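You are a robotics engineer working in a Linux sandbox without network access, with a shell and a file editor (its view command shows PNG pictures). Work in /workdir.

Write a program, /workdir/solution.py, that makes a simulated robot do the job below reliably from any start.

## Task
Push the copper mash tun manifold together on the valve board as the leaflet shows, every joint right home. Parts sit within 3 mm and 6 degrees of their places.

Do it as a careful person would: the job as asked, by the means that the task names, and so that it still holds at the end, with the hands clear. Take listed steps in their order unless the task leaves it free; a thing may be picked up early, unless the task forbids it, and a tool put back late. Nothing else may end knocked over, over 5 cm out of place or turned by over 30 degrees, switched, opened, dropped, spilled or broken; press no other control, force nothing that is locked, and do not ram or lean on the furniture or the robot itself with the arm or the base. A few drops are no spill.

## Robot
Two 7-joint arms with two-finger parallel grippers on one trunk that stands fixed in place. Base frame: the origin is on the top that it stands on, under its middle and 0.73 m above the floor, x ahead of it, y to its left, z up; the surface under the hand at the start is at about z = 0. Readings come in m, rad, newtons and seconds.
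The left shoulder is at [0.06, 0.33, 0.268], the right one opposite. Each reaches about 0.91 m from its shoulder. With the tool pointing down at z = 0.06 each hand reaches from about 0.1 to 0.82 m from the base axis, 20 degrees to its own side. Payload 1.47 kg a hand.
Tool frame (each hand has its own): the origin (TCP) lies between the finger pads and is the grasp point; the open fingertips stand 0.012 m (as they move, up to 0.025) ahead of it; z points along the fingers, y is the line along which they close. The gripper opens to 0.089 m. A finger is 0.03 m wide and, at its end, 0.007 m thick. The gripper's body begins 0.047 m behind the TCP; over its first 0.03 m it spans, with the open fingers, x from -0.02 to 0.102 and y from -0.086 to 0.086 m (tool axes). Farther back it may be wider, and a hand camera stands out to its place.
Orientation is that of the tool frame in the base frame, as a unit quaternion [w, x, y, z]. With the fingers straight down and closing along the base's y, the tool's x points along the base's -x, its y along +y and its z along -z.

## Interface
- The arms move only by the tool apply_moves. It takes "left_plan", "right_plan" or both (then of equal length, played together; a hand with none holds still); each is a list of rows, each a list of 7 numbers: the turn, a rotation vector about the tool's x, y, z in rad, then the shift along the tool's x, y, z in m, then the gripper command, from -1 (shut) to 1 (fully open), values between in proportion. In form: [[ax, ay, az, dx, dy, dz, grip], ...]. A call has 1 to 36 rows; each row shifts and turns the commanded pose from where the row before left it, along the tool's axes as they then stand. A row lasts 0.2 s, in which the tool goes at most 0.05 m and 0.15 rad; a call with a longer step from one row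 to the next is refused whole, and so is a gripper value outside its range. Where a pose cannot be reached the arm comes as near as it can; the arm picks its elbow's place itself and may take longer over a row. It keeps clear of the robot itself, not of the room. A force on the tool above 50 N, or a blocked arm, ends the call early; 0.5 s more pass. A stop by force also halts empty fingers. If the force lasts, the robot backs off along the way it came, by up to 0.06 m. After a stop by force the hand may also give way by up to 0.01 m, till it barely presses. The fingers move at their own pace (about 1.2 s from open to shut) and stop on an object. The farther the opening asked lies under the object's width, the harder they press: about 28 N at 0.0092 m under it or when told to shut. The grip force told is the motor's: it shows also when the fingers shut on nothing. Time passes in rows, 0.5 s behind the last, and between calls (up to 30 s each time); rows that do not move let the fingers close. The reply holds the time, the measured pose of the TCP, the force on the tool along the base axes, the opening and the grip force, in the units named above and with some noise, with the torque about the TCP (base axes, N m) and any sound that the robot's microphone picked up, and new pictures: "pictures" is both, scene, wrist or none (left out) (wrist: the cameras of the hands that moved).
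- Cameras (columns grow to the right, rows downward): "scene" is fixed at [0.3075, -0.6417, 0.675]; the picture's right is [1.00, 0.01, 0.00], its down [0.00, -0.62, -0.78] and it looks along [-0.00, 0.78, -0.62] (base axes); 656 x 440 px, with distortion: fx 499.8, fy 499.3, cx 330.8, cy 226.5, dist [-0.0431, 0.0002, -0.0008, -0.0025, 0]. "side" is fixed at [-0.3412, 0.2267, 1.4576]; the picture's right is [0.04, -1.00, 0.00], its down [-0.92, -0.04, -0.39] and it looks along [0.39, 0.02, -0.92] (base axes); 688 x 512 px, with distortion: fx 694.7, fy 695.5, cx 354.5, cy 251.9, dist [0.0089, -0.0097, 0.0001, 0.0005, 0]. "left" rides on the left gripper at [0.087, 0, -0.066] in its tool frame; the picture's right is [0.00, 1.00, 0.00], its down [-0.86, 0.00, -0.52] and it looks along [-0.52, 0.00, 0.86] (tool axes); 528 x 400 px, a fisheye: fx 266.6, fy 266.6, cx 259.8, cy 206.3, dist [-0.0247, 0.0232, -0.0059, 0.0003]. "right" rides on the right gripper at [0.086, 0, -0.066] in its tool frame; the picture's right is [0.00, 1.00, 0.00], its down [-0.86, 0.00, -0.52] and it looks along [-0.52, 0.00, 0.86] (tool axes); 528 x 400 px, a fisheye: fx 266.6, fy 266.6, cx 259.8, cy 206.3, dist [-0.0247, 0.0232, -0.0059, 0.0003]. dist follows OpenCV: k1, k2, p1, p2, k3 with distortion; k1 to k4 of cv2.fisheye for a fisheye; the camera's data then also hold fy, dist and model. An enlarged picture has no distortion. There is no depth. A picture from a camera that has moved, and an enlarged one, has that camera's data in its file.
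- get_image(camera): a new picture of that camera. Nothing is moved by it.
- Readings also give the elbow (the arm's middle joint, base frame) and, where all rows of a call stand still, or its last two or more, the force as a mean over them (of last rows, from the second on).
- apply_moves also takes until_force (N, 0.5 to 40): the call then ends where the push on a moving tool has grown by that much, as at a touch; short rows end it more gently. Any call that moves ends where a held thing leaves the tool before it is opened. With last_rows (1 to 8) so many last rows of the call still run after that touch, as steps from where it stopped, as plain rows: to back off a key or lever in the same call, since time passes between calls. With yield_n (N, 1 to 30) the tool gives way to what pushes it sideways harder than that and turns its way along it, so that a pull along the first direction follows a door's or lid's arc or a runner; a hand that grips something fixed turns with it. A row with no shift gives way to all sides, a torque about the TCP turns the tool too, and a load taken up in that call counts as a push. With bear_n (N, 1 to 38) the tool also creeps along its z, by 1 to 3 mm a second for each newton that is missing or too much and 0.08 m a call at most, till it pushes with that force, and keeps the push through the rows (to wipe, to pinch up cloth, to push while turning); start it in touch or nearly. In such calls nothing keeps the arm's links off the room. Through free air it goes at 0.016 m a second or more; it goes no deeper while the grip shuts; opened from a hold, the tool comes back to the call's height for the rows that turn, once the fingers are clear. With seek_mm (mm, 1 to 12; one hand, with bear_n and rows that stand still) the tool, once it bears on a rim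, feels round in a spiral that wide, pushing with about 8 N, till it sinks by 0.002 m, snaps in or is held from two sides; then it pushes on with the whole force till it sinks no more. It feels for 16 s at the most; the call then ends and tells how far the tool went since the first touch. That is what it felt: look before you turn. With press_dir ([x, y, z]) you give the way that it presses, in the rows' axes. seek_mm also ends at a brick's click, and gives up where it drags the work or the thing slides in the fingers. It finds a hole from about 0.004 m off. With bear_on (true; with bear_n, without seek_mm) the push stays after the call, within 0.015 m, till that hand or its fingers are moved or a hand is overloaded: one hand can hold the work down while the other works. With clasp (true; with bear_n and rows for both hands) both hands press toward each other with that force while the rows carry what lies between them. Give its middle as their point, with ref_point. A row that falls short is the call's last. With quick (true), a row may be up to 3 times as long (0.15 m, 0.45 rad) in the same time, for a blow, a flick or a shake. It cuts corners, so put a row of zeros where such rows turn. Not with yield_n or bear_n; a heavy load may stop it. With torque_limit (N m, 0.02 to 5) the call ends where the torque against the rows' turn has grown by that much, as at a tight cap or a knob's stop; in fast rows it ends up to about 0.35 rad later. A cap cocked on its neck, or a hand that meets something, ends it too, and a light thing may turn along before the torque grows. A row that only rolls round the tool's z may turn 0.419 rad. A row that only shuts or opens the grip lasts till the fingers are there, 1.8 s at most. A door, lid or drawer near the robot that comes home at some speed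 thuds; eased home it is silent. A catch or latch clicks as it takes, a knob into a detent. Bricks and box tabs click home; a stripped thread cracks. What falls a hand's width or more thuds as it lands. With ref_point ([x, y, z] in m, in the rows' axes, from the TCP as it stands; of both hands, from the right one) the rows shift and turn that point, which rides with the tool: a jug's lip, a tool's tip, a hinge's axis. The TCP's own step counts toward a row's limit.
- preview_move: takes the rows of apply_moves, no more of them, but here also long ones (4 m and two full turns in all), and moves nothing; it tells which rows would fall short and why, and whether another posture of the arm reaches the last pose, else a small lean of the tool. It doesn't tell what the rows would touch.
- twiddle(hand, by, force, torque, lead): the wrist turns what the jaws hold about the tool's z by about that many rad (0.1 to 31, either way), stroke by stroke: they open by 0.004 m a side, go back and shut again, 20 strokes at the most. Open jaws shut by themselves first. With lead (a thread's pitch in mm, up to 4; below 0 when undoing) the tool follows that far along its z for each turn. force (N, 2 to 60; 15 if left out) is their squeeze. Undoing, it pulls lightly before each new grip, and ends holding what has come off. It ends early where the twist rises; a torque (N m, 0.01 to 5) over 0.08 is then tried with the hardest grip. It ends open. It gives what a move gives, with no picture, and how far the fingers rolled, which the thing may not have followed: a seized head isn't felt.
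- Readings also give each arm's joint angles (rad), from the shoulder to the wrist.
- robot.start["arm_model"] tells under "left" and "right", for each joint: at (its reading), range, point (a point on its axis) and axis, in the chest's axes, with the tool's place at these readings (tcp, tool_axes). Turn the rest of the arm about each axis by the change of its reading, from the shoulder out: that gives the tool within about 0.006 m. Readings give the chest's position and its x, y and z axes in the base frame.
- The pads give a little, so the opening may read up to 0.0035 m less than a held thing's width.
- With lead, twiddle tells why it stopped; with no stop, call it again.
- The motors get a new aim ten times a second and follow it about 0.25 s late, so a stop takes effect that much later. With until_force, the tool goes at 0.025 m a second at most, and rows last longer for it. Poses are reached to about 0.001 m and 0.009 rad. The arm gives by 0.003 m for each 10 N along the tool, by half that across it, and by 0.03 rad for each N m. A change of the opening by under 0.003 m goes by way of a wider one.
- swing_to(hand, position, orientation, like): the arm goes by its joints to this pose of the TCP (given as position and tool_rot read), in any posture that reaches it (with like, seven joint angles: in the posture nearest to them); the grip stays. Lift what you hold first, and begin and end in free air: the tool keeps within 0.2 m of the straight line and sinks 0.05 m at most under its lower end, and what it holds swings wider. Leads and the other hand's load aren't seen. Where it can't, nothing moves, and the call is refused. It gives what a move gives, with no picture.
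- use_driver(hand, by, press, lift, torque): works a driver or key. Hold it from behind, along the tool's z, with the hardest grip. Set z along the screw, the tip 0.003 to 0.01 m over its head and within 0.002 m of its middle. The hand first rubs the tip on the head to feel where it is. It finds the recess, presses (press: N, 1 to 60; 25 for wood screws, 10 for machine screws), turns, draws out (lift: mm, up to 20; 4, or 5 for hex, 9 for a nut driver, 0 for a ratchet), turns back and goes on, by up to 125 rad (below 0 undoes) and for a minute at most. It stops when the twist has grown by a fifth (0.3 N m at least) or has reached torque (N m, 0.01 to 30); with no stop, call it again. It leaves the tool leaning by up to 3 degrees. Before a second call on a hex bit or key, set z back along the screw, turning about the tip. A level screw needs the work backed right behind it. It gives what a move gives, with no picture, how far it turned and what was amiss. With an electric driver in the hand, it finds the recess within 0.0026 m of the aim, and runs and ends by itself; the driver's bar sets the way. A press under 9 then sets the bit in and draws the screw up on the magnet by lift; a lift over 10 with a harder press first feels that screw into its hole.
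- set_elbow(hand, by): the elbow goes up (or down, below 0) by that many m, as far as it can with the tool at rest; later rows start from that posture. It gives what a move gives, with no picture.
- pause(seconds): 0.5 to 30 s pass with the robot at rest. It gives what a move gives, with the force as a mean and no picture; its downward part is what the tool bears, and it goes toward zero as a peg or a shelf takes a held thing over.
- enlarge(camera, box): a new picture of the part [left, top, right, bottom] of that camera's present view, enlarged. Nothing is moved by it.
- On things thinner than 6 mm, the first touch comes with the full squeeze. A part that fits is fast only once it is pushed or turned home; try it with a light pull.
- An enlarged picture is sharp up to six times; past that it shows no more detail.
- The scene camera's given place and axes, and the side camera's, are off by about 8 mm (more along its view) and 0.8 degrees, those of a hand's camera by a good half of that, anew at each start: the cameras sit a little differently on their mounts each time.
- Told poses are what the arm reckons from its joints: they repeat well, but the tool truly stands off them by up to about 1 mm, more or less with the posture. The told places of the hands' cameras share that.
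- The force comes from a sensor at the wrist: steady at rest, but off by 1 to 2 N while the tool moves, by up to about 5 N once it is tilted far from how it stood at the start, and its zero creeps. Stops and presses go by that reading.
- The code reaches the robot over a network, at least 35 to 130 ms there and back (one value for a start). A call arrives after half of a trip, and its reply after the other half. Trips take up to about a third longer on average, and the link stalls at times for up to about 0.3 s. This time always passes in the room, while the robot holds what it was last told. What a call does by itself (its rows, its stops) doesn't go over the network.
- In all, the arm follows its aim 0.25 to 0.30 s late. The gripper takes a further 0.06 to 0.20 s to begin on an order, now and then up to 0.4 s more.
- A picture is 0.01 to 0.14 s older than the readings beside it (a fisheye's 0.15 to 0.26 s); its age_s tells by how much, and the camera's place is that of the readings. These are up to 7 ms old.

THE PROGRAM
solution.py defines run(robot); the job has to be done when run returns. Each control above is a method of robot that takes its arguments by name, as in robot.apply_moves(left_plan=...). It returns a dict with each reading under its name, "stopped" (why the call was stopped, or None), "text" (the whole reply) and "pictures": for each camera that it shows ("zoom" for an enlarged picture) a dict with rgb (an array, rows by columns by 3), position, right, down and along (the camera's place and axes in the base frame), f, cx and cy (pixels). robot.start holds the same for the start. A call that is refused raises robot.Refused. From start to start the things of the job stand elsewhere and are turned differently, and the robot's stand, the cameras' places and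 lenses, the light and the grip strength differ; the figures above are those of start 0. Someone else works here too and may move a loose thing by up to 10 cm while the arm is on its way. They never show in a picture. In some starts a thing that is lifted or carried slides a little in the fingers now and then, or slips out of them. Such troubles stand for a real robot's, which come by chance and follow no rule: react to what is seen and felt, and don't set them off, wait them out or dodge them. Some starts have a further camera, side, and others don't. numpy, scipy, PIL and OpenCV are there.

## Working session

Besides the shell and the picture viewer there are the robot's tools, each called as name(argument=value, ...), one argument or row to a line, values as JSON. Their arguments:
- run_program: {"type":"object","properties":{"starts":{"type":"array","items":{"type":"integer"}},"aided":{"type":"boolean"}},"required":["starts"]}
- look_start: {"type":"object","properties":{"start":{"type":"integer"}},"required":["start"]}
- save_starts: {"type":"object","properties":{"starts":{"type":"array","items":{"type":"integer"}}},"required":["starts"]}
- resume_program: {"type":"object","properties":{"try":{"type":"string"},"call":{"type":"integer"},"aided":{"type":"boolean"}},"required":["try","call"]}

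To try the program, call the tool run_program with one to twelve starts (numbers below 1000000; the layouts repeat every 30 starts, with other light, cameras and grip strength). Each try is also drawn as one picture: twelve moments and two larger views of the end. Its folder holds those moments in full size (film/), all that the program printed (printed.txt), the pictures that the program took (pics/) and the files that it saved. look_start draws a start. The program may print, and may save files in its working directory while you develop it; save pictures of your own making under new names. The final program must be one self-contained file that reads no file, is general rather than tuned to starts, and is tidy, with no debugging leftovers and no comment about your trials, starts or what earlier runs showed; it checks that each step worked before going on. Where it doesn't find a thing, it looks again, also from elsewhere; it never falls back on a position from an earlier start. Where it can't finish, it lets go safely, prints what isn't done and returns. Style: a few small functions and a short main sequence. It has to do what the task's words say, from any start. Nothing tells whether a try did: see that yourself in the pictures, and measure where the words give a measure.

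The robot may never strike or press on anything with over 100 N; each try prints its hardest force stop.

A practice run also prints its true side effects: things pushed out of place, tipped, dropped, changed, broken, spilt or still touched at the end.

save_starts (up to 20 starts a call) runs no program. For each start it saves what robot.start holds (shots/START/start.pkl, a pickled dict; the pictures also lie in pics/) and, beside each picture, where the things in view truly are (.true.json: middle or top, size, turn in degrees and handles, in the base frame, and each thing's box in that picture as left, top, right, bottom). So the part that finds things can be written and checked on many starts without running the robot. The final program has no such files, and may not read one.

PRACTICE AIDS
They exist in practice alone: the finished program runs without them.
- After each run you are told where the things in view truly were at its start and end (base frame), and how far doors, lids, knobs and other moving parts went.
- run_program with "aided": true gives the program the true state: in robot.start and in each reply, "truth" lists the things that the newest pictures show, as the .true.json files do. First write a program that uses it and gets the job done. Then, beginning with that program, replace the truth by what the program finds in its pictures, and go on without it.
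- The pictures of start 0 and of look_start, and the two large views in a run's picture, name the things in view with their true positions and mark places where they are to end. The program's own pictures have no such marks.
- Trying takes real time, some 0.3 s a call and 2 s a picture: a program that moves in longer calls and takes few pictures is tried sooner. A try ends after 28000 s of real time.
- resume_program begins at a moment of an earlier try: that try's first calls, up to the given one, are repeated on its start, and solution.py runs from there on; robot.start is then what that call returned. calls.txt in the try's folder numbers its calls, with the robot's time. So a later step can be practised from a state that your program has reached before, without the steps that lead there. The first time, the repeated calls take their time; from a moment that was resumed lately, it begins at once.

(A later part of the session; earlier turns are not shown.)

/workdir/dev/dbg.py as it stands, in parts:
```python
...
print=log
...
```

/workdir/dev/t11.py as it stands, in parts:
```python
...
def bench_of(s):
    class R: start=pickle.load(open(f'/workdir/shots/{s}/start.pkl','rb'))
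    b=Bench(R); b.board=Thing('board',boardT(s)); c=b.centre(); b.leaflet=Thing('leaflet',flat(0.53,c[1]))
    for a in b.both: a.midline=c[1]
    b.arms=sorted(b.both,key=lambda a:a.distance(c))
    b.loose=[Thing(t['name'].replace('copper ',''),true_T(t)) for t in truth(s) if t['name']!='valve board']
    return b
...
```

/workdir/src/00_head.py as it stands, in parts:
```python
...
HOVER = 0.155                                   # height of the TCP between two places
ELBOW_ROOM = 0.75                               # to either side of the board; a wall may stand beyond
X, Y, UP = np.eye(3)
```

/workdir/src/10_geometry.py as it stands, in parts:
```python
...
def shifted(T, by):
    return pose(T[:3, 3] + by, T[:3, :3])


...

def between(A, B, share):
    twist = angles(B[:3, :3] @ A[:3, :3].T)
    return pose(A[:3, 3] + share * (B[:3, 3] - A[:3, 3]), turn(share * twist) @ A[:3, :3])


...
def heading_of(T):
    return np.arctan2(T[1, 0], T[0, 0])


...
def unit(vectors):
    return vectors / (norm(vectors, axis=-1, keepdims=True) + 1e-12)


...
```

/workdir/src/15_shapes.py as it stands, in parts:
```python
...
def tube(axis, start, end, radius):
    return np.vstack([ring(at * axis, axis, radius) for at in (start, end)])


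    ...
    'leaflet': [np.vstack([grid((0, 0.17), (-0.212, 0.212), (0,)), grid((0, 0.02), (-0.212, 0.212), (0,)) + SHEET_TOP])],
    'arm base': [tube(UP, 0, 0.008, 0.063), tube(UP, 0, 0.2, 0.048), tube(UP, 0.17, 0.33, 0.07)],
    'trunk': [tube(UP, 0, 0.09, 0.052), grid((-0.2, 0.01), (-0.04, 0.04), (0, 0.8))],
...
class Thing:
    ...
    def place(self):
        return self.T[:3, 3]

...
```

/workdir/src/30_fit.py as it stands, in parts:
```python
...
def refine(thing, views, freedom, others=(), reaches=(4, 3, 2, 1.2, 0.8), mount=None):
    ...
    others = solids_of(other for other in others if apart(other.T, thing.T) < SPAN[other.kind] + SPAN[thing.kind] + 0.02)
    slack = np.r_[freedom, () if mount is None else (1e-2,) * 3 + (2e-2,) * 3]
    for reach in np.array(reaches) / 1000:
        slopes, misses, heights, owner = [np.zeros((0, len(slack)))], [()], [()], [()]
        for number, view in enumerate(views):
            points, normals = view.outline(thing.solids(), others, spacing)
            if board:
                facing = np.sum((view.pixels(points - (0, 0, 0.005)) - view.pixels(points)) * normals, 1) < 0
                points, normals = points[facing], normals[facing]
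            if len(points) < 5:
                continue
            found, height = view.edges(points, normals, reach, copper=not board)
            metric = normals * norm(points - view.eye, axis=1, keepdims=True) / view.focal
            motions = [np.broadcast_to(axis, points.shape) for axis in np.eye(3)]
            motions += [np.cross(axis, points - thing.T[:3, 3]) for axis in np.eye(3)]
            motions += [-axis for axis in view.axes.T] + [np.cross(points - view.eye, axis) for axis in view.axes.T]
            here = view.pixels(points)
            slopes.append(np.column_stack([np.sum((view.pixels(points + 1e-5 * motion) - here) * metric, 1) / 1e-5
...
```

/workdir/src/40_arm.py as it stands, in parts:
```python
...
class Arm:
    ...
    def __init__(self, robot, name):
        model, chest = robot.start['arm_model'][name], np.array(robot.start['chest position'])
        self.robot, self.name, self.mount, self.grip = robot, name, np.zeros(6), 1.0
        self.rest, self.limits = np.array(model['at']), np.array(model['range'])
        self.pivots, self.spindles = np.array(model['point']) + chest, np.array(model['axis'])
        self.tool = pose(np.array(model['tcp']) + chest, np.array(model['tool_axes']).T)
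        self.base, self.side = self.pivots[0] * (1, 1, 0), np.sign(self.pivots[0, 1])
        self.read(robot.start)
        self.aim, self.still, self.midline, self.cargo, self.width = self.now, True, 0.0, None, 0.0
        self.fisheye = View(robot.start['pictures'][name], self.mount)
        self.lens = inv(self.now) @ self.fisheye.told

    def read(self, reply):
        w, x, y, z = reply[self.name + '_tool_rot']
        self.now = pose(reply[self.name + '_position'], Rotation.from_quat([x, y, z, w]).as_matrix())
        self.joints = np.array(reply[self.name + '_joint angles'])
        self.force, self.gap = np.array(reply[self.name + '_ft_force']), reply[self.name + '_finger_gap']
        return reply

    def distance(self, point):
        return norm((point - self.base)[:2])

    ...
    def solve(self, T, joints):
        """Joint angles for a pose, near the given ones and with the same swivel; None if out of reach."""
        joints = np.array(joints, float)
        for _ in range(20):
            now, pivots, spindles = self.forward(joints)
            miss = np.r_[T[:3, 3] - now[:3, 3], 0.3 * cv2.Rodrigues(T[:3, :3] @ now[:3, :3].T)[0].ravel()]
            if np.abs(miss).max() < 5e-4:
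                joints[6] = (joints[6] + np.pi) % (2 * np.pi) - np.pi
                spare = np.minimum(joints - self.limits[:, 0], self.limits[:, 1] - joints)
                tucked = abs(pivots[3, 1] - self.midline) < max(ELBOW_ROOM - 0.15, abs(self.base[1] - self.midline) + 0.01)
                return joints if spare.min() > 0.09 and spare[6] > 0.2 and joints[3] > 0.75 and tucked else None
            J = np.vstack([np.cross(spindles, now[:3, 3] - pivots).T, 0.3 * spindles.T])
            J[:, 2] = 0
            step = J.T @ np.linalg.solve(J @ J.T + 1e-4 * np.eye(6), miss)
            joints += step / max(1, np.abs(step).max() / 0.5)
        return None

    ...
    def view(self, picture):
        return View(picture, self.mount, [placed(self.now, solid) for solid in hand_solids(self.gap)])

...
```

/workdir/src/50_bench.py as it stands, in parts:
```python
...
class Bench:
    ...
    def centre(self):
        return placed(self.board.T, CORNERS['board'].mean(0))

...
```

```bash
cd /workdir && cat src/60_grip.py src/70_join.py dev/m2.py dev/dbg.py dev/mk.sh
```

```text
# ---------------------------------------------------------------- gripping and moving parts
# A grip closes at a point of the part, either square to a round leg or along a fixed axis.
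# Each part's first grip is the one that leaves its joint free.

Grip = namedtuple('Grip', 'cost point axis round width')
ACROSS, OFFSET = LEG + SOCKET, (LEG - SOCKET) / 2
GRIPS = {
    'tee': [Grip(0, OFFSET * Y, Y, False, ACROSS), Grip(0.3, 0 * X, X, False, 2 * LEG), Grip(0.3, 0.005 * Y, UP, False, 2 * SOCKET)]
    + [Grip(0.6, 0.031 * leg, leg, True, 2 * SOCKET) for leg in (X, -X, Y)],
    'elbow': [Grip(0, 0.01 * leg + OFFSET * other, other, False, ACROSS) for leg, other in ((X, Y), (Y, X))]
    + [Grip(0.3, 0.007 * (X + Y), UP, False, 2 * SOCKET)] + [Grip(0.6, 0.031 * leg, leg, True, 2 * SOCKET) for leg in (X, Y)],
    'short pipe': [Grip(20 * abs(at), at * X, X, True, 2 * PIPE) for at in (-0.012, 0, 0.012, -0.024, 0.024)]
    + [Grip(0.4, 0 * X, X, False, 0.0456)],
    'drilled pipe': [Grip(10 * abs(at), at * X, X, True, 2 * PIPE) for at in (0.03, 0, -0.03, 0.05, -0.05, 0.07, -0.07)],
    'stop end': [Grip(0, 0 * X, X, True, 2 * SOCKET), Grip(0.4, 0 * X, X, False, 0.0216)],
}
Hold = namedtuple('Hold', 'cost arm T width opening')


def gripping_pose(part, grip, sense, lean):
    """The hand's pose for a grip, with the pads' lower corner a little below the point gripped."""
    axis = part.T[:3, :3] @ grip.axis
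    y = sense * (unit(np.cross(UP + 1e-6 * Y, axis)) if grip.round else axis)
    z = unit(y * y[2] - UP)
    R = np.column_stack([np.cross(y, z), y, z]) @ turn(lean * Y)
    depth = 0.0085 if part.kind in FITTINGS or lean else 0.0075
    inward = min(0.015, 0.5 * depth / max(abs(np.sin(lean)), 1e-6))
    on_pad = (np.sign(lean) * (inward - 0.015), 0, fingertip(grip.width) - (depth - inward * abs(np.sin(lean))) / np.cos(lean))
    return pose(placed(part.T, grip.point) - R @ on_pad, R)


def holds(bench, part, grips, leans):
    """The ways in which a hand can come down on a part and grip it, the best first."""
    things, options = bench.obstacles(part), []
    floor = Thing('table', flat(z=max(0, placed(part.T, CORNERS[part.kind])[:, 2].min() - 0.001)))
    for grip, sense, lean in product(grips, (1, -1), leans):
        if not grip.round and abs(part.T[2, :3] @ grip.axis) > 0.6:
            continue
        T = gripping_pose(part, grip, sense, lean)
        column = [shifted(T, rise * UP) for rise in (0, 0.015, 0.03, 0.06, 0.09, 0.12)]
        for spare in (0.012, 0.006):
            free = min(room(hand_balls(S, grip.width + spare), things) for S in column)
            balls = hand_balls(T, grip.width + spare)
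            if free > 0.001 and room(balls, [floor, part]) > 0.001:
                cost = grip.cost + 0.8 * abs(lean) + 2 * abs(T[2, 1]) + 0.002 / spare + 0.002 / free
                cost += sum(apart(T, miss) < 0.015 and angle_between(T, miss) < 0.4 for miss in bench.misses)
                options += [Hold(cost + strain(bench, arm, T), arm, T, grip.width, grip.width + spare) for arm in bench.arms]
                break
    return (hold for hold in sorted(options, key=lambda hold: hold.cost) if reaches(hold.arm, hold.T))


def strain(bench, arm, T):
    """What it costs to work with this arm there rather than with the nearer one at an easy distance."""
    wrist = arm.distance(placed(T, -0.2 * UP))
    return 0.4 * (arm is not bench.arms[0]) + 6 * max(0.25 - wrist, wrist - 0.58, 0)


def reaches(arm, *poses):
    return arm.posture(at_height(poses[0], HOVER), *poses) is not None


def descend(bench, arm, T):
    """Come down to a pose: briskly over the board, whose things are known, and elsewhere feeling the way."""
    known = room(np.array([[*T[:2, 3], 0, 0]]), [bench.on_board('slab')]) < 0
    if arm.move(T, **({} if known else {'until_force': 6})):
        raise Trouble('the hand met something on its way down')


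def grasp(bench, part, hold):
    """Grip a part after a last look at it, and note how it sits in the hand."""
    arm, relative = hold.arm, inv(part.T) @ hold.T
    bench.misses.append(hold.T)
    bench.travel(arm, at_height(hold.T, HOVER))
    arm.grip = 2 * max(hold.opening, 0.05) / FULL_OPENING - 1
    descend(bench, arm, shifted(hold.T, 0.05 * UP))
    if not confirmed(part, arm.zoom(part.place, 2 * SPAN[part.kind] + 0.03), bench.in_sight()):
        raise Trouble(f'the {part.kind} has moved')
    arm.jaws(hold.opening)
    T = part.T @ relative
    arm.creep(shifted(T, 0.024 * UP), step=0.01)
    arm.creep(T, step=0.004, until_force=5)
    if arm.now[2, 3] > T[2, 3] + 0.003:
        raise Trouble('a finger landed on something')
    arm.jaws(hold.width - 0.012)
    off = inv(T) @ arm.now       # the jaws centre the part between them; the rest of the arm's error stays
    off = pose(off[:3, 3] * (1, 0, 1), turn(angles(off[:3, :3]) * Y))
    arm.cargo, arm.width = Thing(part.kind, inv(relative @ off)), hold.width
    if not arm.holds():
        arm.let_go()
        raise Trouble(f'the fingers missed the {part.kind}')
    bench.misses.pop()
    bench.loose.remove(part)


def lift(arm):
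    """Raise the cargo, unless something holds it down."""
    arm.aim = arm.now
    if arm.move(shifted(arm.now, 0.02 * UP), step=0.005, until_force=4) or arm.move(at_height(arm.aim, HOVER)):
        raise Trouble(f'the {arm.cargo.kind} does not come up with the hand')


def resting_places(bench, part, seat):
    """Free places on the board where a part can lie flat, the nearest to its seat first."""
    things, places = bench.obstacles(part), []
    things = [thing for thing in things if thing.kind not in ('slab', 'strip')]
    for x, y, yaw in grid(np.arange(-0.205, 0.11, 0.045), (0.062, 0.148), circle(4)):
        T = bench.board.T @ flat(x, y, RADIUS[part.kind], yaw)
        balls = part_balls(part.kind, T)
        if room(balls, things) > 0.012 and room(balls * (1, 1, 0, 0), [bench.on_board('strip', -BOARD_TOP)]) > 0.004:
            places.append((3 * apart(T, seat) + 0.15 * angle_between(T, seat), Thing(part.kind, T)))
    return [place for _, place in sorted(places, key=lambda place: place[0])]


def laying_pose(bench, arm, cargo, opening, place, tip=np.eye(3)):
    """The hand's pose that rests its cargo at a place, or None. The tip is what cannot be levelled out."""
    T = place.T @ pose(rotation=tip) @ inv(cargo.T)
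    lowest = min(part_balls(cargo.kind, T @ cargo.T)[:, 2].min(), hand_balls(T, opening)[:, 2:].dot((1, -1)).min())
    T = shifted(T, (BOARD_TOP - lowest) * UP)
    things = [thing for thing in bench.obstacles() if thing.kind != 'slab' and thing is not cargo]
    free = min(room(hand_balls(shifted(T, rise * UP), opening), things) for rise in (0.002, 0.04, 0.08, 0.12))
    return T if T[2, 2] < -0.42 and free > 0.003 and reaches(arm, T) else None


def lay_down(bench, arm, T):
    """Carry the hand's cargo to a pose over the board, set it down and let go."""
    relative = inv(bench.board.T) @ T
    bench.travel(arm, at_height(T, HOVER))
    bench.track_board(arm)
    T = bench.board.T @ relative
    descend(bench, arm, shifted(T, 0.018 * UP))
    arm.move(shifted(T, -0.006 * UP), step=0.002, until_force=3)
    bench.loose.append(arm.carried()[0])
    arm.let_go()
    arm.move(at_height(arm.aim, HOVER))
    return bench.loose[-1]


def fetch(bench, part, number):
    """Lay a part flat on the board, at a place from which a hand can take it to its seat."""
    places = [place for place in resting_places(bench, part, bench.board.T @ STEPS[number].seat)]
    usable = {}
    askew = np.cross(UP, part.T[:3, 2])
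    level = pose(part.place, turn(-part.tilt * unit(askew)) @ part.T[:3, :3])
    for share in (0, 0.3, 0.6) if part.tilt > 0.3 else (0,):
        tip = turn(share * part.tilt * level[:3, :3].T @ unit(askew))
        for hold in holds(bench, part, GRIPS[part.kind], (0, 0.3, -0.3, 0.55, -0.55, 0.8, 1.05)):
            cargo = Thing(part.kind, inv(hold.T) @ part.T)
            for place in places:
                T = laying_pose(bench, hold.arm, cargo, hold.opening, place, tip)
                if T is not None and place not in usable:
                    usable[place] = joining_hold(bench, place, number, part)
                if T is not None and usable[place]:
                    grasp(bench, part, hold)
                    lift(hold.arm)
                    return lay_down(bench, hold.arm, T)
    raise Trouble(f'no grip on the {part.kind} is free')


# ---------------------------------------------------------------- joining

# A joint has little play, so the part comes at it askew, hooks its leading edge and then straightens.
# Rows: how far its nose is past the mouth (mm), how far aside (mm), how far turned (degrees).
HOOK = np.array([(-8, 3, 20), (-3.6, 3, 20), (-1.6, 2.5, 20), (-1.6, -1.4, 20), (1.6, -1.4, 12), (4.6, -0.7, 0), (8, 0, 0)])
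SAG = pose((0, 0, -0.0007), turn(-0.047 * Y))       # of a short pipe that is held at one end only


def nose(kind):
    return CORNERS[kind][:, 0].max()


def mouth_of(bench, number):
    """Where the joint for a step begins, as its host truly lies; its axes are those of the step's seat."""
    step = STEPS[number]
    mouth = step.seat @ flat(nose(step.kind) - DEPTH)
    host = bench.fitted[step.host].T @ inv(STEPS[step.host].seat) if step.host >= 0 else bench.board.T
    return flat(*(host @ mouth)[:2, 3], BOARD_TOP + SOCKET - 0.0002, heading_of(bench.board.T @ mouth))


def standoff(bench, number):
    """Where a part is held while it is measured against its joint."""
    return mouth_of(bench, number) @ flat(-0.016 - nose(STEPS[number].kind), 0, 0.012)


def entry(bench, number, side):
    """The poses that take a part into its joint's mouth."""
    kind, mouth = STEPS[number].kind, mouth_of(bench, number)
    aside = side if kind.endswith('pipe') else -side
    return [mouth @ flat(past, aside * off, 0, side * yaw) @ flat(-nose(kind)) for past, off, yaw in HOOK * (1e-3, 1e-3, np.pi / 180)]


def depth_in(bench, part, number):
    """How deep a part is in the joint of a step; 0 if it is not in it."""
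    T = inv(mouth_of(bench, number)) @ part.T
    tip = placed(T, nose(part.kind) * X)
    return tip[0] if T[0, 0] > 0.93 and norm(tip[1:]) < 0.004 and 0.002 < tip[0] < DEPTH + 0.005 else 0


def joining_hold(bench, part, number, *without):
    """A grip on a part that lies on the board with which it can be put in, and the side to come from; or None."""
    seat, things, options = bench.board.T @ STEPS[number].seat, bench.obstacles(part, *without), []
    for hold in holds(bench, part, GRIPS[part.kind][:1], (0, 0.25, 0.5, -0.25)):
        relative = inv(part.T) @ hold.T
        cost = hold.cost + strain(bench, hold.arm, seat @ relative) + 1 - relative[0, 0] - 2 * min(hold.T[2, 0], 0)
        for side in (1, -1) if cost < min([option[0] for option in options], default=9) else ():
            poses = [T @ relative for T in [standoff(bench, number), *entry(bench, number, side), seat]]
            if min(room(hand_balls(T, hold.opening), things) for T in poses) > 0.0015 and reaches(hold.arm, *poses):
                options.append((cost, hold, side))
                break
    return options[-1][1:] if options else None


def line_up(bench, arm, number):
    """Hold the cargo before its joint and measure both in one picture."""
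    step = STEPS[number]
    arm.creep(standoff(bench, number) @ inv(arm.cargo.T), step=0.01)
    bench.track_board(arm)
    view, part = arm.zoom(mouth_of(bench, number)[:3, 3], 0.13), arm.carried()[0]
    if not confirmed(part, view, bench.in_sight()) or apart(part.T, arm.carried()[0].T) > 0.002:
        raise Trouble(f'the {part.kind} has slipped in the fingers')
    host = bench.fitted.get(step.host) or bench.on_board('stub', AXIS)
    if not confirmed(host, view, bench.in_sight() + [part], reaches=(3, 2, 1.2, 0.8)):
        raise Trouble('the joint is not where it should be')


def hook_in(bench, arm, number, side):
    """Feel the cargo into its joint. Where it catches, back out the same way and tell so."""
    path = [T @ inv(arm.cargo.T) for T in entry(bench, number, side)]
    arm.creep(shifted(path[0], 0.004 * UP), step=0.004)
    arm.creep(path[0])
    if not arm.creep(*path[1:], step=0.0012, until_force=10):
        return True
    reached = min(range(len(path)), key=lambda i: apart(path[i], arm.now))
    arm.move(*path[max(reached - 1, 0)::-1], step=0.002)
    return False


def push_home(bench, arm, number):
    """Push the cargo along its seat's line to the stop, let go, and measure how it lies."""
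    kind, seat = STEPS[number].kind, bench.board.T @ STEPS[number].seat
    mouth = mouth_of(bench, number)
    along = (inv(seat) @ mouth)[0, 3] + DEPTH - nose(kind)
    goal = at_height(seat @ flat(max(along, 0) + 0.001), mouth[2, 3])
    arm.creep(goal @ inv(arm.cargo.T), step=0.001, until_force=4)
    part = arm.carried()[0]
    part.T = flat(*part.place[:2], BOARD_TOP + AXIS, heading_of(part.T)) @ (SAG if kind == 'short pipe' else flat())
    bench.loose.append(part)
    arm.let_go()
    arm.move(shifted(arm.aim, 0.05 * UP))
    bench.track_board(arm)
    view = arm.zoom(mouth[:3, 3], 0.14)
    if STEPS[number].host >= 0:
        confirmed(bench.fitted[STEPS[number].host], view, bench.in_sight())
    if not confirmed(part, view, bench.in_sight()) or not depth_in(bench, part, number):
        raise Trouble(f'the {kind} did not go in')
    bench.fitted[number] = bench.loose.pop()


def join(bench, part, number, hold, side):
    """Take a part from the board and push it onto its joint."""
    arm = hold.arm
    grasp(bench, part, hold)
    lift(arm)
    bench.travel(arm, at_height(standoff(bench, number) @ inv(arm.cargo.T), HOVER))
    bench.track_board(arm)
    descend(bench, arm, shifted(standoff(bench, number) @ inv(arm.cargo.T), 0.01 * UP))
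    for _ in range(2):
        line_up(bench, arm, number)
        if hook_in(bench, arm, number, side):
            return push_home(bench, arm, number)
    raise Trouble(f'the {part.kind} catches on the rim')


def run(robot):
    b=Bench(robot)
    b.find_board()
    for arm in b.arms[::-1]: b.calibrate(arm)
    b.survey(); print('found',len(b.loose))
    for number in range(LAST):
        step=STEPS[number]
        for attempt in range(6):
            try:
                part=min((p for p in b.loose if p.kind==step.kind),key=lambda p:apart(p.T,b.board.T)-b.lies_ready(p))
                part=b.examine(part)
                way=b.lies_ready(part) and joining_hold(b,part,number)
                if way: join(b,part,number,*way); break
                fetch(b,part,number)
            except Trouble as e:
                print('TROUBLE',e)
                if any(a.cargo for a in b.arms): return
        else: return
LAST=15

# ================= dev wrapper
import pickle,time,os,traceback,builtins
np.set_printoptions(precision=4,suppress=True,linewidth=200)
D=dict(t=0,truth=[],n=0,calls=0,t0=time.time())
def log(*a):
    with open('log.txt','a') as f: builtins.print(f"[{D['calls']} {D['t']:.0f}s]",*a,file=f)
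print=log
def mm(v): return np.round(np.asarray(v)*1e3,1)
class Spy:
    def __init__(s,r): s._r=r; s.start=r.start; s.Refused=r.Refused; s.note(r.start)
    def note(s,r):
        D['t']=r.get('time',D['t']); t=r.get('truth')
        if t: D['truth']=t.get('things',t) if isinstance(t,dict) else t
        for t in D['truth']:
            if t['name']=='valve board': D['board']=true_T(t)
    def __getattr__(s,n):
        f=getattr(s._r,n)
        def g(**k):
            D['calls']+=1
            try: r=f(**k)
            except s.Refused as e: log('  REFUSED',n,str(e)[:200]); raise
            s.note(r)
            if r.get('stopped'): log('  stop:',r['stopped'].replace('apply_moves stopped','').replace('the force on the tool changed by as much as was asked','FORCE').split(';')[0][:110])
            return r
        return g
def true_T(t):
    kind=t['name'].replace('copper ',''); yaw=t['yaw']+{'tee':180,'elbow':180,'short pipe':0,'valve board':180}.get(kind,90)
    T=flat(*t['centre'],np.radians(yaw))
    if kind=='valve board': return at_height(T,BOARD_TOP)@flat(0.0546,-0.0796)
    return T@flat(-0.00875*(kind=='elbow'),-0.00875*(kind in FITTINGS))
def versus(p):
    c=placed(p.T,(0.00875*(p.kind=='elbow'),0.00875*(p.kind in FITTINGS),0))
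    if not D['truth']: return ''
    t=min(D['truth'],key=lambda t:norm(np.array(t['centre'])-c))
    return f"| {t['name']} err {mm(c-t['centre'])} dyaw {(np.degrees(heading_of(p.T)-heading_of(true_T(t)))+180)%360-180:.1f} ttilt {t['tilt']}"
def show(p): return f"{p.kind} {p.place.round(4)} yaw {np.degrees(heading_of(p.T)):.0f} tilt {np.degrees(p.tilt):.1f} q {getattr(p,'quality',0):.2f} {versus(p)}" if p else None
def draw(v,things,tag):
    im=v.rgb[...,::-1].copy()
    for t in things:
        p,n=v.outline(t.solids(),[],0.005 if t.kind=='board' else 0.001)
        for x,y in v.pixels(p): cv2.circle(im,(int(x*16),int(y*16)),10,(0,255,0),-1,cv2.LINE_AA,4)
    os.makedirs('dbg',exist_ok=True); cv2.imwrite(f"dbg/{D['calls']:04d}_{tag}.jpg",im)
def wrap(owner,name,after):
    f=owner[name] if isinstance(owner,dict) else getattr(owner,name)
    def g(*a,**k):
        t=time.process_time(); r=f(*a,**k); after(r,time.process_time()-t,*a,**k); return r
    owner.__setitem__(name,g) if isinstance(owner,dict) else setattr(owner,name,g)
def _rec(r,dt,views,point,reach,others):
    if r or dt>0.1: log(f'  recognise{len(views)} {dt:.1f}s',show(r) or point.round(3))
    if len(views)>1 or (not r and dt>0.1): draw(views[0],[r] if r else [],'rec')
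    if len(views)>1 and (not r or r.quality<0.75): pickle.dump(([{k:x for k,x in v.__dict__.items() if k not in('logs','redness','brightness','blind')} for v in views],point,reach,[(o.kind,o.T) for o in others]),open(f"dbg/{D['calls']:04d}_rec.pkl",'wb'))
wrap(globals(),'recognise',_rec)
def _cal(r,dt,b,arm):
    t=[t for t in D['truth'] if t['name']=='valve board']
    log('calibrated',arm.name,mm(arm.mount),'board',b.board.place,np.degrees(heading_of(b.board.T)).round(2),'err',t and mm(b.board.place-true_T(t[0])[:3,3]),'leaflet',b.leaflet.place)
wrap(Bench,'calibrate',_cal)
def _fly(r,dt,b,arm,goal):
    q=arm.posture(goal)
    if q is not None and np.abs(q-arm.joints).max()>0.25: log('  posture differs',arm.name,q.round(2),arm.joints.round(2))
wrap(Bench,'fly',_fly)
def _con(r,dt,thing,view,others,*a,**k):
    t=Thing(thing.kind,thing.T); g,n=refine(t,[view],PLANAR,[o for o in others if o is not thing],(0.8,))[0]
    log('  confirmed',r,thing.kind,f'{g*1e3:.0f}/{n*1e3:.0f}',versus(thing) if thing.kind in PARTS else ''); draw(view,[thing],'con_'+thing.kind[:4])
wrap(globals(),'confirmed',_con)
def board_truth():
    return D.get('board')
def _trk(r,dt,b,arm):
    B=board_truth()
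    if B is not None: log('  board err',mm((inv(B)@b.board.T)[:2,3]),np.degrees(heading_of(inv(B)@b.board.T)).round(2),'z',arm.now[2,3].round(3))
wrap(Bench,'track_board',_trk)
def table(b):
    B=board_truth(); out=[]
    for n,p in b.fitted.items():
        t=min(D['truth'],key=lambda t:apart(true_T(t),p.T)) if D['truth'] else None
        e=inv(STEPS[n].seat)@inv(b.board.T)@p.T; s=f"{n}:{mm(e[:2,3])}"
        if t and B is not None and apart(true_T(t),p.T)<0.012:
            e=inv(STEPS[n].seat)@inv(B)@true_T(t); s+=f"T{mm(e[:3,3])}{(np.degrees(heading_of(e))+90)%180-90:.0f}"
        out.append(s)
    return ' '.join(out)
wrap(globals(),'join',lambda r,dt,b,part,n,hold,side:log('JOINED',n,hold.arm.name,side,table(b)))
wrap(globals(),'fetch',lambda r,dt,b,part,n:log(f'FETCHED {dt:.1f}s',r.kind,(inv(b.board.T)@r.T)[:3,3]))
def _creep(r,dt,arm,*poses,**k):
    if arm.cargo: log('    creep miss',mm((inv(poses[-1])@arm.now)[:3,3]),'F',(arm.now[:3,:3].T@arm.force).round(1))
wrap(Arm,'creep',_creep)
_run=run
def run(robot):
    try: _run(Spy(robot))
    except Exception: log(traceback.format_exc())
    log('END real',round(time.time()-D['t0']),'cpu',round(time.process_time()))
cd /workdir; cat src/[0-9]*.py $* dev/dbg.py > solution.py; python3 -m py_compile solution.py
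```

```bash
cd /workdir && cat dev/off.py dev/t11.py dev/truth.py; ls runs | tail -30; ls shots | head -30
```

```text
import glob,pickle,sys,os,time
for f in sorted(glob.glob('/workdir/src/[0-8]*.py')): exec(compile(open(f).read(),f,'exec'))
np.set_printoptions(precision=4,suppress=True,linewidth=170)
def load(s): return pickle.load(open(sorted(glob.glob(f'/workdir/runs/01[78]_start{s}/S.pkl'))[-1],'rb'))
sys.path.insert(0,'/workdir/dev')
from truth import truth
def view(d,m): 
    T=d['now'] if 'now' in d else pose(d['p'],d['R'])
    return View(d['pic'],m,[placed(T,s) for s in hand_solids(d['gap'])])
def boardT(s):
    b=[t for t in truth(s) if t['name']=='valve board'][0]; y=np.radians(b['yaw']+180); T=flat(*b['centre'][:2],BOARD_TOP,y)
    return T@flat(0.0546,-0.0796)
def calib(s,S,h,tags=('first','cal','survey')):
    m=np.zeros(6); V=[view(d,m) for d in S if d['hand']==h and d['tag'] in tags]
    b=Thing('board',boardT(s)); q=refine(b,V,PLANAR,reaches=(12,10,8,6,4,3,2,2,1.5,1.5),mount=m)
    return m,b,V,q
import json
def pic(f):
    d=json.load(open(f+'.json')); d['rgb']=cv2.imread(f+'.png')[...,::-1].copy(); return d
def draw(v,things,k=1,others=()):
    im=cv2.resize(v.rgb[...,::-1].copy(),None,fx=k,fy=k,interpolation=cv2.INTER_CUBIC)
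    for t in things:
        p,n=v.outline(t.solids(),[],0.005 if t.kind=='board' else 0.0007)
        for x,y in (v.pixels(p)+0.5)*k-0.5: cv2.circle(im,(int(x*16),int(y*16)),12,(0,255,0),-1,cv2.LINE_AA,4)
    return im
def sheet_of(ims,cols,size,out='/tmp/m.png'):
    cells=[]
    for im in ims:
        k=size/max(im.shape[:2]); im=cv2.resize(im,None,fx=k,fy=k,interpolation=cv2.INTER_AREA); c=np.zeros((size,size,3),np.uint8); c[:im.shape[0],:im.shape[1]]=im[:size,:size]; cells.append(c)
    while len(cells)%cols: cells.append(np.zeros_like(cells[0]))
    cv2.imwrite(out,np.vstack([np.hstack(cells[i:i+cols]) for i in range(0,len(cells),cols)]))
exec(open('/workdir/dev/off.py').read())
def true_T(t):
    kind=t['name'].replace('copper ',''); yaw=t['yaw']+{'tee':180,'elbow':180,'short pipe':0,'valve board':180}.get(kind,90)
    T=flat(*t['centre'],np.radians(yaw))
    return T@flat(-0.00875*(kind=='elbow'),-0.00875*(kind in FITTINGS))
def bench_of(s):
    class R: start=pickle.load(open(f'/workdir/shots/{s}/start.pkl','rb'))
    b=Bench(R); b.board=Thing('board',boardT(s)); c=b.centre(); b.leaflet=Thing('leaflet',flat(0.53,c[1]))
    for a in b.both: a.midline=c[1]
    b.arms=sorted(b.both,key=lambda a:a.distance(c))
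    b.loose=[Thing(t['name'].replace('copper ',''),true_T(t)) for t in truth(s) if t['name']!='valve board']
    return b
if __name__=='__main__':
  for s in range(20):
    b=bench_of(s)
    for p in b.loose:
        h=next(holds(b,p,GRIPS[p.kind],(0,0.3,-0.3,0.55,-0.55,-0.7,0.8,1.05)),None); r=min(a.distance(p.place) for a in b.both)
        if not h or h.cost>1.3 or r<0.135: print(s,len(b.loose),p.kind,p.place.round(3),'r',r.round(3),h and (h.arm.name,h.arm.distance(p.place).round(2),round(h.cost,2),'lean',np.arcsin(h.T[2,0]).round(2),'j4',h.arm.posture(h.T)[3].round(2)))
import json,glob,numpy as np
def truth(s):
    T={}
    for f in glob.glob(f'/workdir/shots/{s}/pics/*.true.json'):
        for t in json.load(open(f))['things']: T[(t['name'],tuple(t['centre']))]=t
    return list(T.values())
004_start0
005_start0
006_start0
007_start0
008_start4
009_start4
010_start4
011_start0
012_start5
013_start5
014_start5
015_start5
016_start5
017_start0
017_start16
017_start8
017_start9
018_start0
018_start16
018_start8
018_start9
019_start0
019_start8
019_start9
020_start0
020_start8
020_start9
021_start4
022_start8
023_start4
0
1
10
11
12
13
14
15
16
17
18
19
2
3
4
5
6
7
8
9
```

View /workdir/start0/pics/000_side.png

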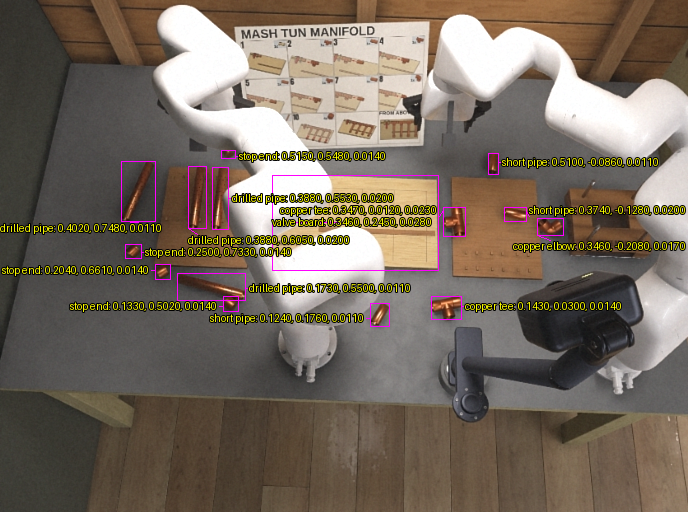

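```bash
cd /workdir && grep -E "REFUSED" runs/020_start0/log.txt | cut -c1-220 | sort -k4 | uniq -c -f2 | head -5; grep -vE "REFUSED|creep|confirmed|board err" runs/020_start0/log.txt | cut -c1-200 | sed -n 18,60p; cat dev/p1.py; cut -c1-200 runs/023_start4/log.txt | head -60
```

```text
     81 [294 397s]   REFUSED swing_to it found no way there; nothing moved
[61 83s]   recognise1 2.0s tee [ 0.1408 -0.1739  0.013 ] yaw -162 tilt 0.2 q 0.72 | copper tee err [-0.4  0.8 -1.1] dyaw 0.1 ttilt 0
[62 83s]   recognise1 1.5s elbow [ 0.3374 -0.2078  0.0038] yaw -57 tilt 50.7 q 0.84 | copper elbow err [-0.6 -0.6 -3.8] dyaw -111.7 ttilt 132
[62 83s]   recognise1 1.5s [ 0.347 -0.21   0.017]
[63 83s]   recognise1 0.3s short pipe [ 0.5104 -0.0846  0.0091] yaw -7 tilt 2.9 q 0.89 | short pipe err [ 0.4  1.4 -1.9] dyaw 0.0 ttilt 0
[64 83s]   recognise1 0.3s short pipe [ 0.3745 -0.1282  0.0156] yaw -99 tilt 5.2 q 0.86 | short pipe err [ 0.5 -0.2 -4.4] dyaw -178.9 ttilt 11
[67 91s] found 15
[73 96s]   recognise2 0.6s tee [0.3477 0.0038 0.0231] yaw 7 tilt 0.7 q 0.91 | copper tee err [-0.3  0.5  0.2] dyaw -0.4 ttilt 0
[88 126s]   stop: stopped in row 11 (left hand): FORCE
[90 128s] FETCHED 0.7s tee [-0.0699  0.0616  0.0138]
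[95 132s]   recognise2 0.7s tee [0.3645 0.2307 0.0312] yaw 90 tilt 1.2 q 0.90 | copper tee err [0.8 0.6 0.4] dyaw 0.4 ttilt 0
[117 165s]   stop: stopped in row 7 (left hand): FORCE
[122 169s] JOINED 0 left 1 0:[-2.9 -0.9]T[-2.6 -1.1  0. ]0
[129 175s]   recognise2 0.6s short pipe [0.1246 0.1756 0.0108] yaw -29 tilt 0.5 q 0.85 | short pipe err [ 0.6 -0.4 -0.2] dyaw -179.6 ttilt 0
[144 203s]   stop: stopped in row 13 (left hand): FORCE
[146 205s] FETCHED 0.7s short pipe [-0.0702  0.0613  0.0099]
[152 210s]   recognise2 0.5s short pipe [0.3693 0.2301 0.028 ] yaw -91 tilt 2.0 q 0.92 | short pipe err [-0.7  1.1  0. ] dyaw -0.6 ttilt 25
[179 244s] JOINED 1 left 1 0:[ 1.2 -0.7]T[ 0.4 -1.1  0. ]0 1:[ 1.2 -0.7]T[ 0.9 -0.4 -1. ]0
[186 251s]   recognise2 0.6s tee [0.1527 0.032  0.0136] yaw 104 tilt 0.3 q 0.93 | copper tee err [ 1.2 -0.1 -0.4] dyaw -0.2 ttilt 0
[201 277s]   stop: stopped in row 11 (left hand): FORCE
[203 279s] FETCHED 0.7s tee [-0.071   0.0615  0.0132]
[209 283s]   recognise2 0.6s tee [0.364  0.2286 0.0307] yaw 90 tilt 0.4 q 0.90 | copper tee err [-0.7  0.6 -0.4] dyaw 0.2 ttilt 0
[236 318s] JOINED 2 left 1 0:[ 1.2 -0.7]T[ 0.4 -1.1  0. ]0 1:[ 0.1 -0.6]T[ 0.9 -1.4 -1. ]0 2:[ 1.6 -1.5]T[ 1.4 -1.1  0. ]0
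[243 326s]   recognise2 0.6s short pipe [ 0.5104 -0.086   0.0117] yaw -6 tilt 2.0 q 0.92 | short pipe err [0.4 0.  0.7] dyaw 1.2 ttilt 0
[258 355s]   stop: stopped in row 10 (left hand): FORCE
[260 357s] FETCHED 0.6s short pipe [-0.1141  0.0609  0.0158]
[265 360s]   recognise2 0.7s short pipe [0.3616 0.1857 0.0283] yaw -90 tilt 2.6 q 0.93 | short pipe err [-0.4  0.7  0.3] dyaw 179.9 ttilt 14
[287 392s]   stop: stopped in row 10 (left hand): FORCE
[292 396s] JOINED 3 left 1 0:[ 1.2 -0.7]T[ 0.4 -1.1  0. ]0 1:[ 0.1 -0.6]T[ 0.9 -0.4 -1. ]0 2:[ 1.  -0.5]T[ 1.4 -0.1  0. ]0 3:[ 1.5 -0.1]T[ 0.9 -0.4 -2. ]-1
[388 473s]   recognise2 0.7s tee [ 0.1421 -0.174   0.0142] yaw -161 tilt 0.6 q 0.92 | copper tee err [0.9 0.8 0.1] dyaw 0.7 ttilt 0
[410 535s] TROUBLE the left hand cannot get there
[460 564s]   recognise2 0.6s tee [ 0.1407 -0.1748  0.0138] yaw -162 tilt 1.0 q 0.85 | copper tee err [-0.6 -0.1 -0.1] dyaw 0.2 ttilt 0
[468 573s] TROUBLE the left hand cannot get there
[474 578s]   recognise2 0.7s tee [ 0.1423 -0.1735  0.0139] yaw -161 tilt 0.3 q 0.94 | copper tee err [ 1.1  1.2 -0.2] dyaw 0.6 ttilt 0
[486 603s]   stop: stopped (left hand): the held thing left the tool
[490 606s]   stop: stopped in row 2 (left hand): FORCE
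[492 608s] FETCHED 0.7s tee [-0.1609  0.0613  0.0371]
[497 612s]   recognise2 0.6s tee [0.3577 0.1116 0.0312] yaw 100 tilt 0.6 q 0.88 | copper tee err [1.1 1.1 0.2] dyaw -0.4 ttilt 0
[519 645s]   stop: stopped in row 10 (left hand): FORCE
[524 648s] JOINED 4 left 1 0:[ 1.2 -0.7]T[ 0.4 -1.1  0. ]0 1:[ 0.1 -0.6]T[ 0.9 -0.4 -1. ]0 2:[ 1.  -0.5]T[ 1.4 -0.1  0. ]0 3:[1.1 0.2]T[ 1.9 -0.4 -1. ]0 4:[1.3 0.1]T[ 2.4 -0.1  0. ]0
[531 655s]   recognise2 0.5s short pipe [ 0.3749 -0.1288  0.0203] yaw 80 tilt 2.0 q 0.90 | short pipe err [ 0.9 -0.8  0.3] dyaw -0.1 ttilt 11
[535 665s] TROUBLE the short pipe has moved
[546 673s]   recognise1 0.3s short pipe [ 0.4323 -0.1081  0.0194] yaw -20 tilt 2.5 q 0.92 | short pipe err [ 0.3  0.9 -0.6] dyaw -0.1 ttilt 37
[546 673s] TROUBLE the short pipe is no longer where it was


def run(robot):
    import re
    b=Bench(robot); L,R=b.both
    def limit(a,T,d):
        "how far along d the hand gets"
        lo=None; N=a.now; rows=[[*angles(N[:3,:3].T@T[:3,:3]),*(N[:3,:3].T@(T[:3,3]-N[:3,3])),a.grip]]+[[0,0,0,*(T[:3,:3].T@d*0.004),a.grip]]*35
        t=robot.preview_move(**{a.name+'_plan':np.array(rows,float).tolist()})['text']
        m=re.search(r'row (\d+): ([^;]*)',t)
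        if not m: return None,t[:80]
        return shifted(T,d*0.004*(int(m[1])-2)),m[2]
    def report(tag,a,base,T,d):
        S,why=limit(a,T,d)
        if S is None: print(tag,why); return
        B=hand_balls(S,a.gap); r=norm(B[:,:2]-base[:2],axis=1)-B[:,3]; i=r.argmin()
        print(tag,'tcp r',norm(S[:2,3]-base[:2]).round(3),'nearest',r[i].round(3),'z',B[i,2].round(3),'model',mm(b.clearance(a,S,b.furniture())),why)
    b.park(L); R.midline=-0.3
    for gap in (0.0,0.04):
        R.jaws(gap)
        for az in (0,-1.5):
          for lean,z in ((-0.55,0.028),(-0.7,0.028),(-0.7,0.07),(-0.7,0.155)):
            u=turn(az*UP)@X; T=hand_pose(R.base+0.17*u+z*UP,az,lean)
            b.fly(R,at_height(T,0.16)); report(f'own gap{gap} az{az} lean{lean} z{z}',R,R.base,T,-u)
    for az in (-1.5,-0.8):
      for h,lean in ((az,0),(az+1.57,0),(az,-0.3),(az,-0.55)):
        u=turn(az*UP)@X; T=hand_pose(L.base+0.2*u+0.16*UP,h,lean)
        try: b.fly(R,at_height(shifted(T,0.03*u),0.16))
        except Trouble: print('no',az,h,lean); continue
        for z in (0.028,0.155): report(f'other az{az} h{h:.1f} lean{lean} z{z}',R,L.base,at_height(T,z),-u)
[4 9s] own gap0.0 az0 lean-0.55 z0.028 tcp r 0.098 nearest 0.072 z 0.015 model 9.1 the arm would meet the robot's body
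[6 10s] own gap0.0 az0 lean-0.7 z0.028 tcp r 0.098 nearest 0.07 z 0.019 model 10.5 the arm would meet the robot's body
[7 10s] own gap0.0 az0 lean-0.7 z0.07 tcp r 0.114 nearest 0.086 z 0.061 model 30.0 the arm would meet the robot's body
[8 10s] own gap0.0 az0 lean-0.7 z0.155 tcp r 0.102 nearest 0.074 z 0.146 model 14.0 the arm would meet the robot's body
[10 13s] own gap0.0 az-1.5 lean-0.55 z0.028 tcp r 0.078 nearest 0.052 z 0.015 model 1.3 the arm would meet the robot's body
[12 14s] own gap0.0 az-1.5 lean-0.7 z0.028 tcp r 0.082 nearest 0.054 z 0.019 model 3.3 the arm would meet the robot's body
[13 14s] own gap0.0 az-1.5 lean-0.7 z0.07 tcp r 0.094 nearest 0.066 z 0.061 model 18.7 the arm would meet the robot's body
[14 14s] own gap0.0 az-1.5 lean-0.7 z0.155 tcp r 0.094 nearest 0.066 z 0.146 model 9.8 the arm would meet the robot's body
[17 18s] own gap0.04 az0 lean-0.55 z0.028 tcp r 0.094 nearest 0.072 z 0.016 model 8.7 the arm would meet the robot's body
[19 19s] own gap0.04 az0 lean-0.7 z0.028 tcp r 0.098 nearest 0.074 z 0.019 model 11.5 the arm would meet the robot's body
[20 19s] own gap0.04 az0 lean-0.7 z0.07 tcp r 0.106 nearest 0.082 z 0.061 model 30.0 the arm would meet the robot's body
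[21 19s] own gap0.04 az0 lean-0.7 z0.155 tcp r 0.098 nearest 0.074 z 0.146 model 13.4 the arm would meet the robot's body
[23 22s] own gap0.04 az-1.5 lean-0.55 z0.028 tcp r 0.082 nearest 0.06 z 0.016 model 5.0 the arm would meet the robot's body
[25 23s] own gap0.04 az-1.5 lean-0.7 z0.028 tcp r 0.082 nearest 0.059 z 0.019 model 5.0 the arm would meet the robot's body
[26 23s] own gap0.04 az-1.5 lean-0.7 z0.07 tcp r 0.094 nearest 0.07 z 0.061 model 22.3 the arm would meet the robot's body
[27 23s] own gap0.04 az-1.5 lean-0.7 z0.155 tcp r 0.094 nearest 0.07 z 0.146 model 12.0 the arm would meet the robot's body
[27 23s] no -1.5 -1.5 0
[29 27s] other az-1.5 h0.1 lean0 z0.028 tcp r 0.176 nearest 0.113 z 0.093 model 30.0 the arm would meet the other arm
[30 27s] other az-1.5 h0.1 lean0 z0.155 tcp r 0.184 nearest 0.121 z 0.22 model 30.0 the arm would meet the other arm
[30 27s] no -1.5 -1.5 -0.3
[32 29s] other az-1.5 h-1.5 lean-0.55 z0.028 tcp r 0.204 nearest 0.18 z 0.016 model 6.9 the arm would meet the robot's body
[33 29s] other az-1.5 h-1.5 lean-0.55 z0.155 tcp r 0.14 nearest 0.117 z 0.143 model 21.4 the arm would meet the other arm
[35 31s] other az-0.8 h-0.8 lean0 z0.028 tcp r 0.136 nearest 0.079 z 0.133 model 10.0 the arm would meet the other arm
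[36 31s] other az-0.8 h-0.8 lean0 z0.155 tcp r 0.148 nearest 0.091 z 0.26 model 20.8 the arm would meet the other arm
[38 34s] other az-0.8 h0.8 lean0 z0.028 tcp r 0.148 nearest 0.085 z 0.093 model 19.8 the arm would meet the robot's body
[39 34s] other az-0.8 h0.8 lean0 z0.155 tcp r 0.14 nearest 0.077 z 0.22 model 7.0 the arm would meet the other arm
[41 36s] other az-0.8 h-0.8 lean-0.3 z0.028 tcp r 0.096 nearest 0.071 z 0.137 model 5.8 the arm would meet the robot's body
[42 36s] other az-0.8 h-0.8 lean-0.3 z0.155 tcp r 0.12 nearest 0.095 z 0.264 model 25.1 the arm would meet the other arm
[44 37s] other az-0.8 h-0.8 lean-0.55 z0.028 tcp r 0.092 nearest 0.07 z 0.016 model 7.6 the arm would meet the robot's body
[45 37s] other az-0.8 h-0.8 lean-0.55 z0.155 tcp r 0.096 nearest 0.074 z 0.143 model 13.6 the arm would meet the other arm
[45 37s] END real 45 cpu 1
```

```bash
cd /workdir && cat > dev/t12.py <<'E'
exec(open('/workdir/dev/t11.py').read().split("if __name__")[0])
for s in range(20):
    b=bench_of(s)
    print(s,'Yb %.2f'%b.centre()[1],'base',b.both[0].base[:2].round(3),b.both[1].base[:2].round(3))
    for p in b.loose:
        a=min(b.both,key=lambda a:a.distance(p.place)); d=p.place-a.base
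        if a.distance(p.place)<0.14 or norm(p.place[:2])<0.13: print('    ',p.kind,a.name,'near' if a is b.arms[0] else 'far','r %.3f az %.2f yaw-az %.0f'%(a.distance(p.place),np.arctan2(d[1],d[0]),np.degrees(heading_of(p.T)-np.arctan2(d[1],d[0]))%360),'trunk %.3f'%norm(p.place[:2]))
print(b.both[0].limits.round(2).tolist(), b.both[0].pivots.round(3).tolist())
E
python3 dev/t12.py
```

```text
0 Yb 0.24 base [0.06 0.33] [ 0.06 -0.33]
1 Yb 0.34 base [0.06 0.33] [ 0.06 -0.33]
     tee left near r 0.112 az -0.69 yaw-az 189 trunk 0.297
2 Yb 0.35 base [0.06 0.33] [ 0.06 -0.33]
     stop end left near r 0.119 az 0.13 yaw-az 232 trunk 0.388
3 Yb 0.05 base [0.06 0.33] [ 0.06 -0.33]
     short pipe right far r 0.137 az 1.13 yaw-az 262 trunk 0.237
4 Yb 0.05 base [0.06 0.33] [ 0.06 -0.33]
     stop end left near r 0.137 az -0.23 yaw-az 137 trunk 0.356
5 Yb 0.25 base [0.06 0.33] [ 0.06 -0.33]
     short pipe right far r 0.263 az 1.43 yaw-az 98 trunk 0.120
6 Yb -0.26 base [0.06 0.33] [ 0.06 -0.33]
     stop end right near r 0.305 az 1.38 yaw-az 109 trunk 0.122
     short pipe right near r 0.117 az -1.22 yaw-az 233 trunk 0.451
7 Yb 0.05 base [0.06 0.33] [ 0.06 -0.33]
     short pipe right far r 0.333 az 1.39 yaw-az 188 trunk 0.120
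     short pipe right far r 0.135 az 0.48 yaw-az 273 trunk 0.323
8 Yb -0.27 base [0.06 0.33] [ 0.06 -0.33]
     tee right near r 0.121 az 0.81 yaw-az 6 trunk 0.282
     tee right near r 0.098 az -1.57 yaw-az 291 trunk 0.432
9 Yb 0.05 base [0.06 0.33] [ 0.06 -0.33]
     stop end left near r 0.076 az -1.58 yaw-az 347 trunk 0.261
     stop end left near r 0.244 az -1.54 yaw-az 132 trunk 0.109
10 Yb 0.05 base [0.06 0.33] [ 0.06 -0.33]
     stop end left near r 0.128 az -0.98 yaw-az 326 trunk 0.259
     short pipe right far r 0.249 az 1.53 yaw-az 38 trunk 0.108
11 Yb 0.16 base [0.06 0.33] [ 0.06 -0.33]
     stop end left near r 0.123 az -0.35 yaw-az 218 trunk 0.338
     stop end left near r 0.101 az 1.15 yaw-az 7 trunk 0.434
12 Yb 0.25 base [0.06 0.33] [ 0.06 -0.33]
     stop end left near r 0.118 az 1.25 yaw-az 144 trunk 0.453
13 Yb -0.17 base [0.06 0.33] [ 0.06 -0.33]
     short pipe right near r 0.113 az 0.59 yaw-az 299 trunk 0.308
14 Yb 0.35 base [0.06 0.33] [ 0.06 -0.33]
15 Yb -0.14 base [0.06 0.33] [ 0.06 -0.33]
16 Yb 0.16 base [0.06 0.33] [ 0.06 -0.33]
     tee right far r 0.111 az 1.17 yaw-az 243 trunk 0.250
17 Yb 0.05 base [0.06 0.33] [ 0.06 -0.33]
     tee right far r 0.110 az -0.70 yaw-az 272 trunk 0.426
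18 Yb 0.15 base [0.06 0.33] [ 0.06 -0.33]
     tee right far r 0.244 az 1.50 yaw-az 356 trunk 0.115
     short pipe right far r 0.133 az 1.17 yaw-az 287 trunk 0.235
19 Yb 0.24 base [0.06 0.33] [ 0.06 -0.33]
[[-3.05, 3.05], [-2.02, 2.06], [-3.05, 3.05], [-0.05, 3.16], [-3.05, 3.05], [-1.66, 3.11], [-3.05, 3.05]] [[0.06, 0.33, 0.268], [0.06, 0.33, 0.268], [-0.021, 0.258, 0.54], [0.02, 0.283, 0.56], [0.315, 0.475, 0.557], [0.315, 0.475, 0.557], [0.378, 0.517, 0.46]]
```

```bash
cd /workdir && cp -r src src_bak1 && python3 - <<'E'
import re
def sub(f,a,b,n=1):
    s=open(f).read(); assert s.count(a)>=1,(f,a); open(f,'w').write(s.replace(a,b) if n==0 else s.replace(a,b,n))
sub('src/00_head.py',"ELBOW_ROOM = 0.75                               # to either side of the board; a wall may stand beyond","ELBOW_ROOM = 0.75                               # from the board's middle to the wall on its left")
sub('src/10_geometry.py','''def between(A, B, share):''','''def backed(T, rise):
    """A hand's pose drawn back along its fingers, or more steeply where they lean far, till it is so much higher."""
    aside = T[:2, 2] / T[2, 2]
    return shifted(T, rise * np.r_[aside / max(1, norm(aside) / 0.62), 1])


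def over(T):
    return backed(T, HOVER - T[2, 3])


def between(A, B, share):''')
sub('src/15_shapes.py',"""    'arm base': [tube(UP, 0, 0.008, 0.063), tube(UP, 0, 0.2, 0.048), tube(UP, 0.17, 0.33, 0.07)],""",
"""    'arm base': [tube(UP, 0, 0.008, 0.063), tube(UP, 0.19, 0.33, 0.09),
                 np.vstack([tube(UP, 0, 0.2, 0.056) + ahead * X for ahead in (0, 0.017)])],""")
sub('src/30_fit.py',"""                points, normals = points[facing], normals[facing]
""","""                clear = facing & (unit(view.eye - points)[:, 2] > 0.45)
                points, normals = points[clear], normals[clear]
""")
sub('src/40_arm.py',"self.aim, self.still, self.midline, self.cargo, self.width = self.now, True, 0.0, None, 0.0","self.aim, self.still, self.wall, self.cargo, self.width = self.now, True, 0.0, None, 0.0")
sub('src/40_arm.py',"tucked = abs(pivots[3, 1] - self.midline) < max(ELBOW_ROOM - 0.15, abs(self.base[1] - self.midline) + 0.01)","tucked = pivots[3, 1] < max(self.wall - 0.15, self.base[1] + 0.01)")
E
grep -n "midline" src/*.py dev/t11.py; sed -n 1,200p runs/020_start8/log.txt | grep -E "calib|TROUBLE|found|JOINED" | cut -c1-200
```

```text
src/50_bench.py:96:                    arm.midline = self.centre()[1]
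src/50_bench.py:98:                self.arms = [near, far] if abs(far.base[1] - far.midline) < ELBOW_ROOM - 0.21 else [near]
dev/t11.py:9:    for a in b.both: a.midline=c[1]
[33 46s] calibrated right [-3.   0.  -4.2 -1.3  4.8 -4.7] board [ 0.2737 -0.3233  0.0175] -90.96 err [-0.7 -0.1 -0. ] leaflet [ 0.5281 -0.2658  0.    ]
[68 80s] found 15
[124 152s] JOINED 0 right -1 0:[ 0.5 -0.6]T[ 0.7 -1.2  0. ]0
[181 221s] JOINED 1 right -1 0:[-3.7 -0.2]T[ 0.6 -0.2  0. ]0 1:[-3.4  0.2]T[ 0.3 -0.1 -2. ]0
[195 244s] TROUBLE a finger landed on something
[195 244s] TROUBLE no camera gets near enough
[195 244s] TROUBLE no camera gets near enough
[195 244s] TROUBLE no camera gets near enough
[195 244s] TROUBLE no camera gets near enough
[195 244s] TROUBLE no camera gets near enough
```

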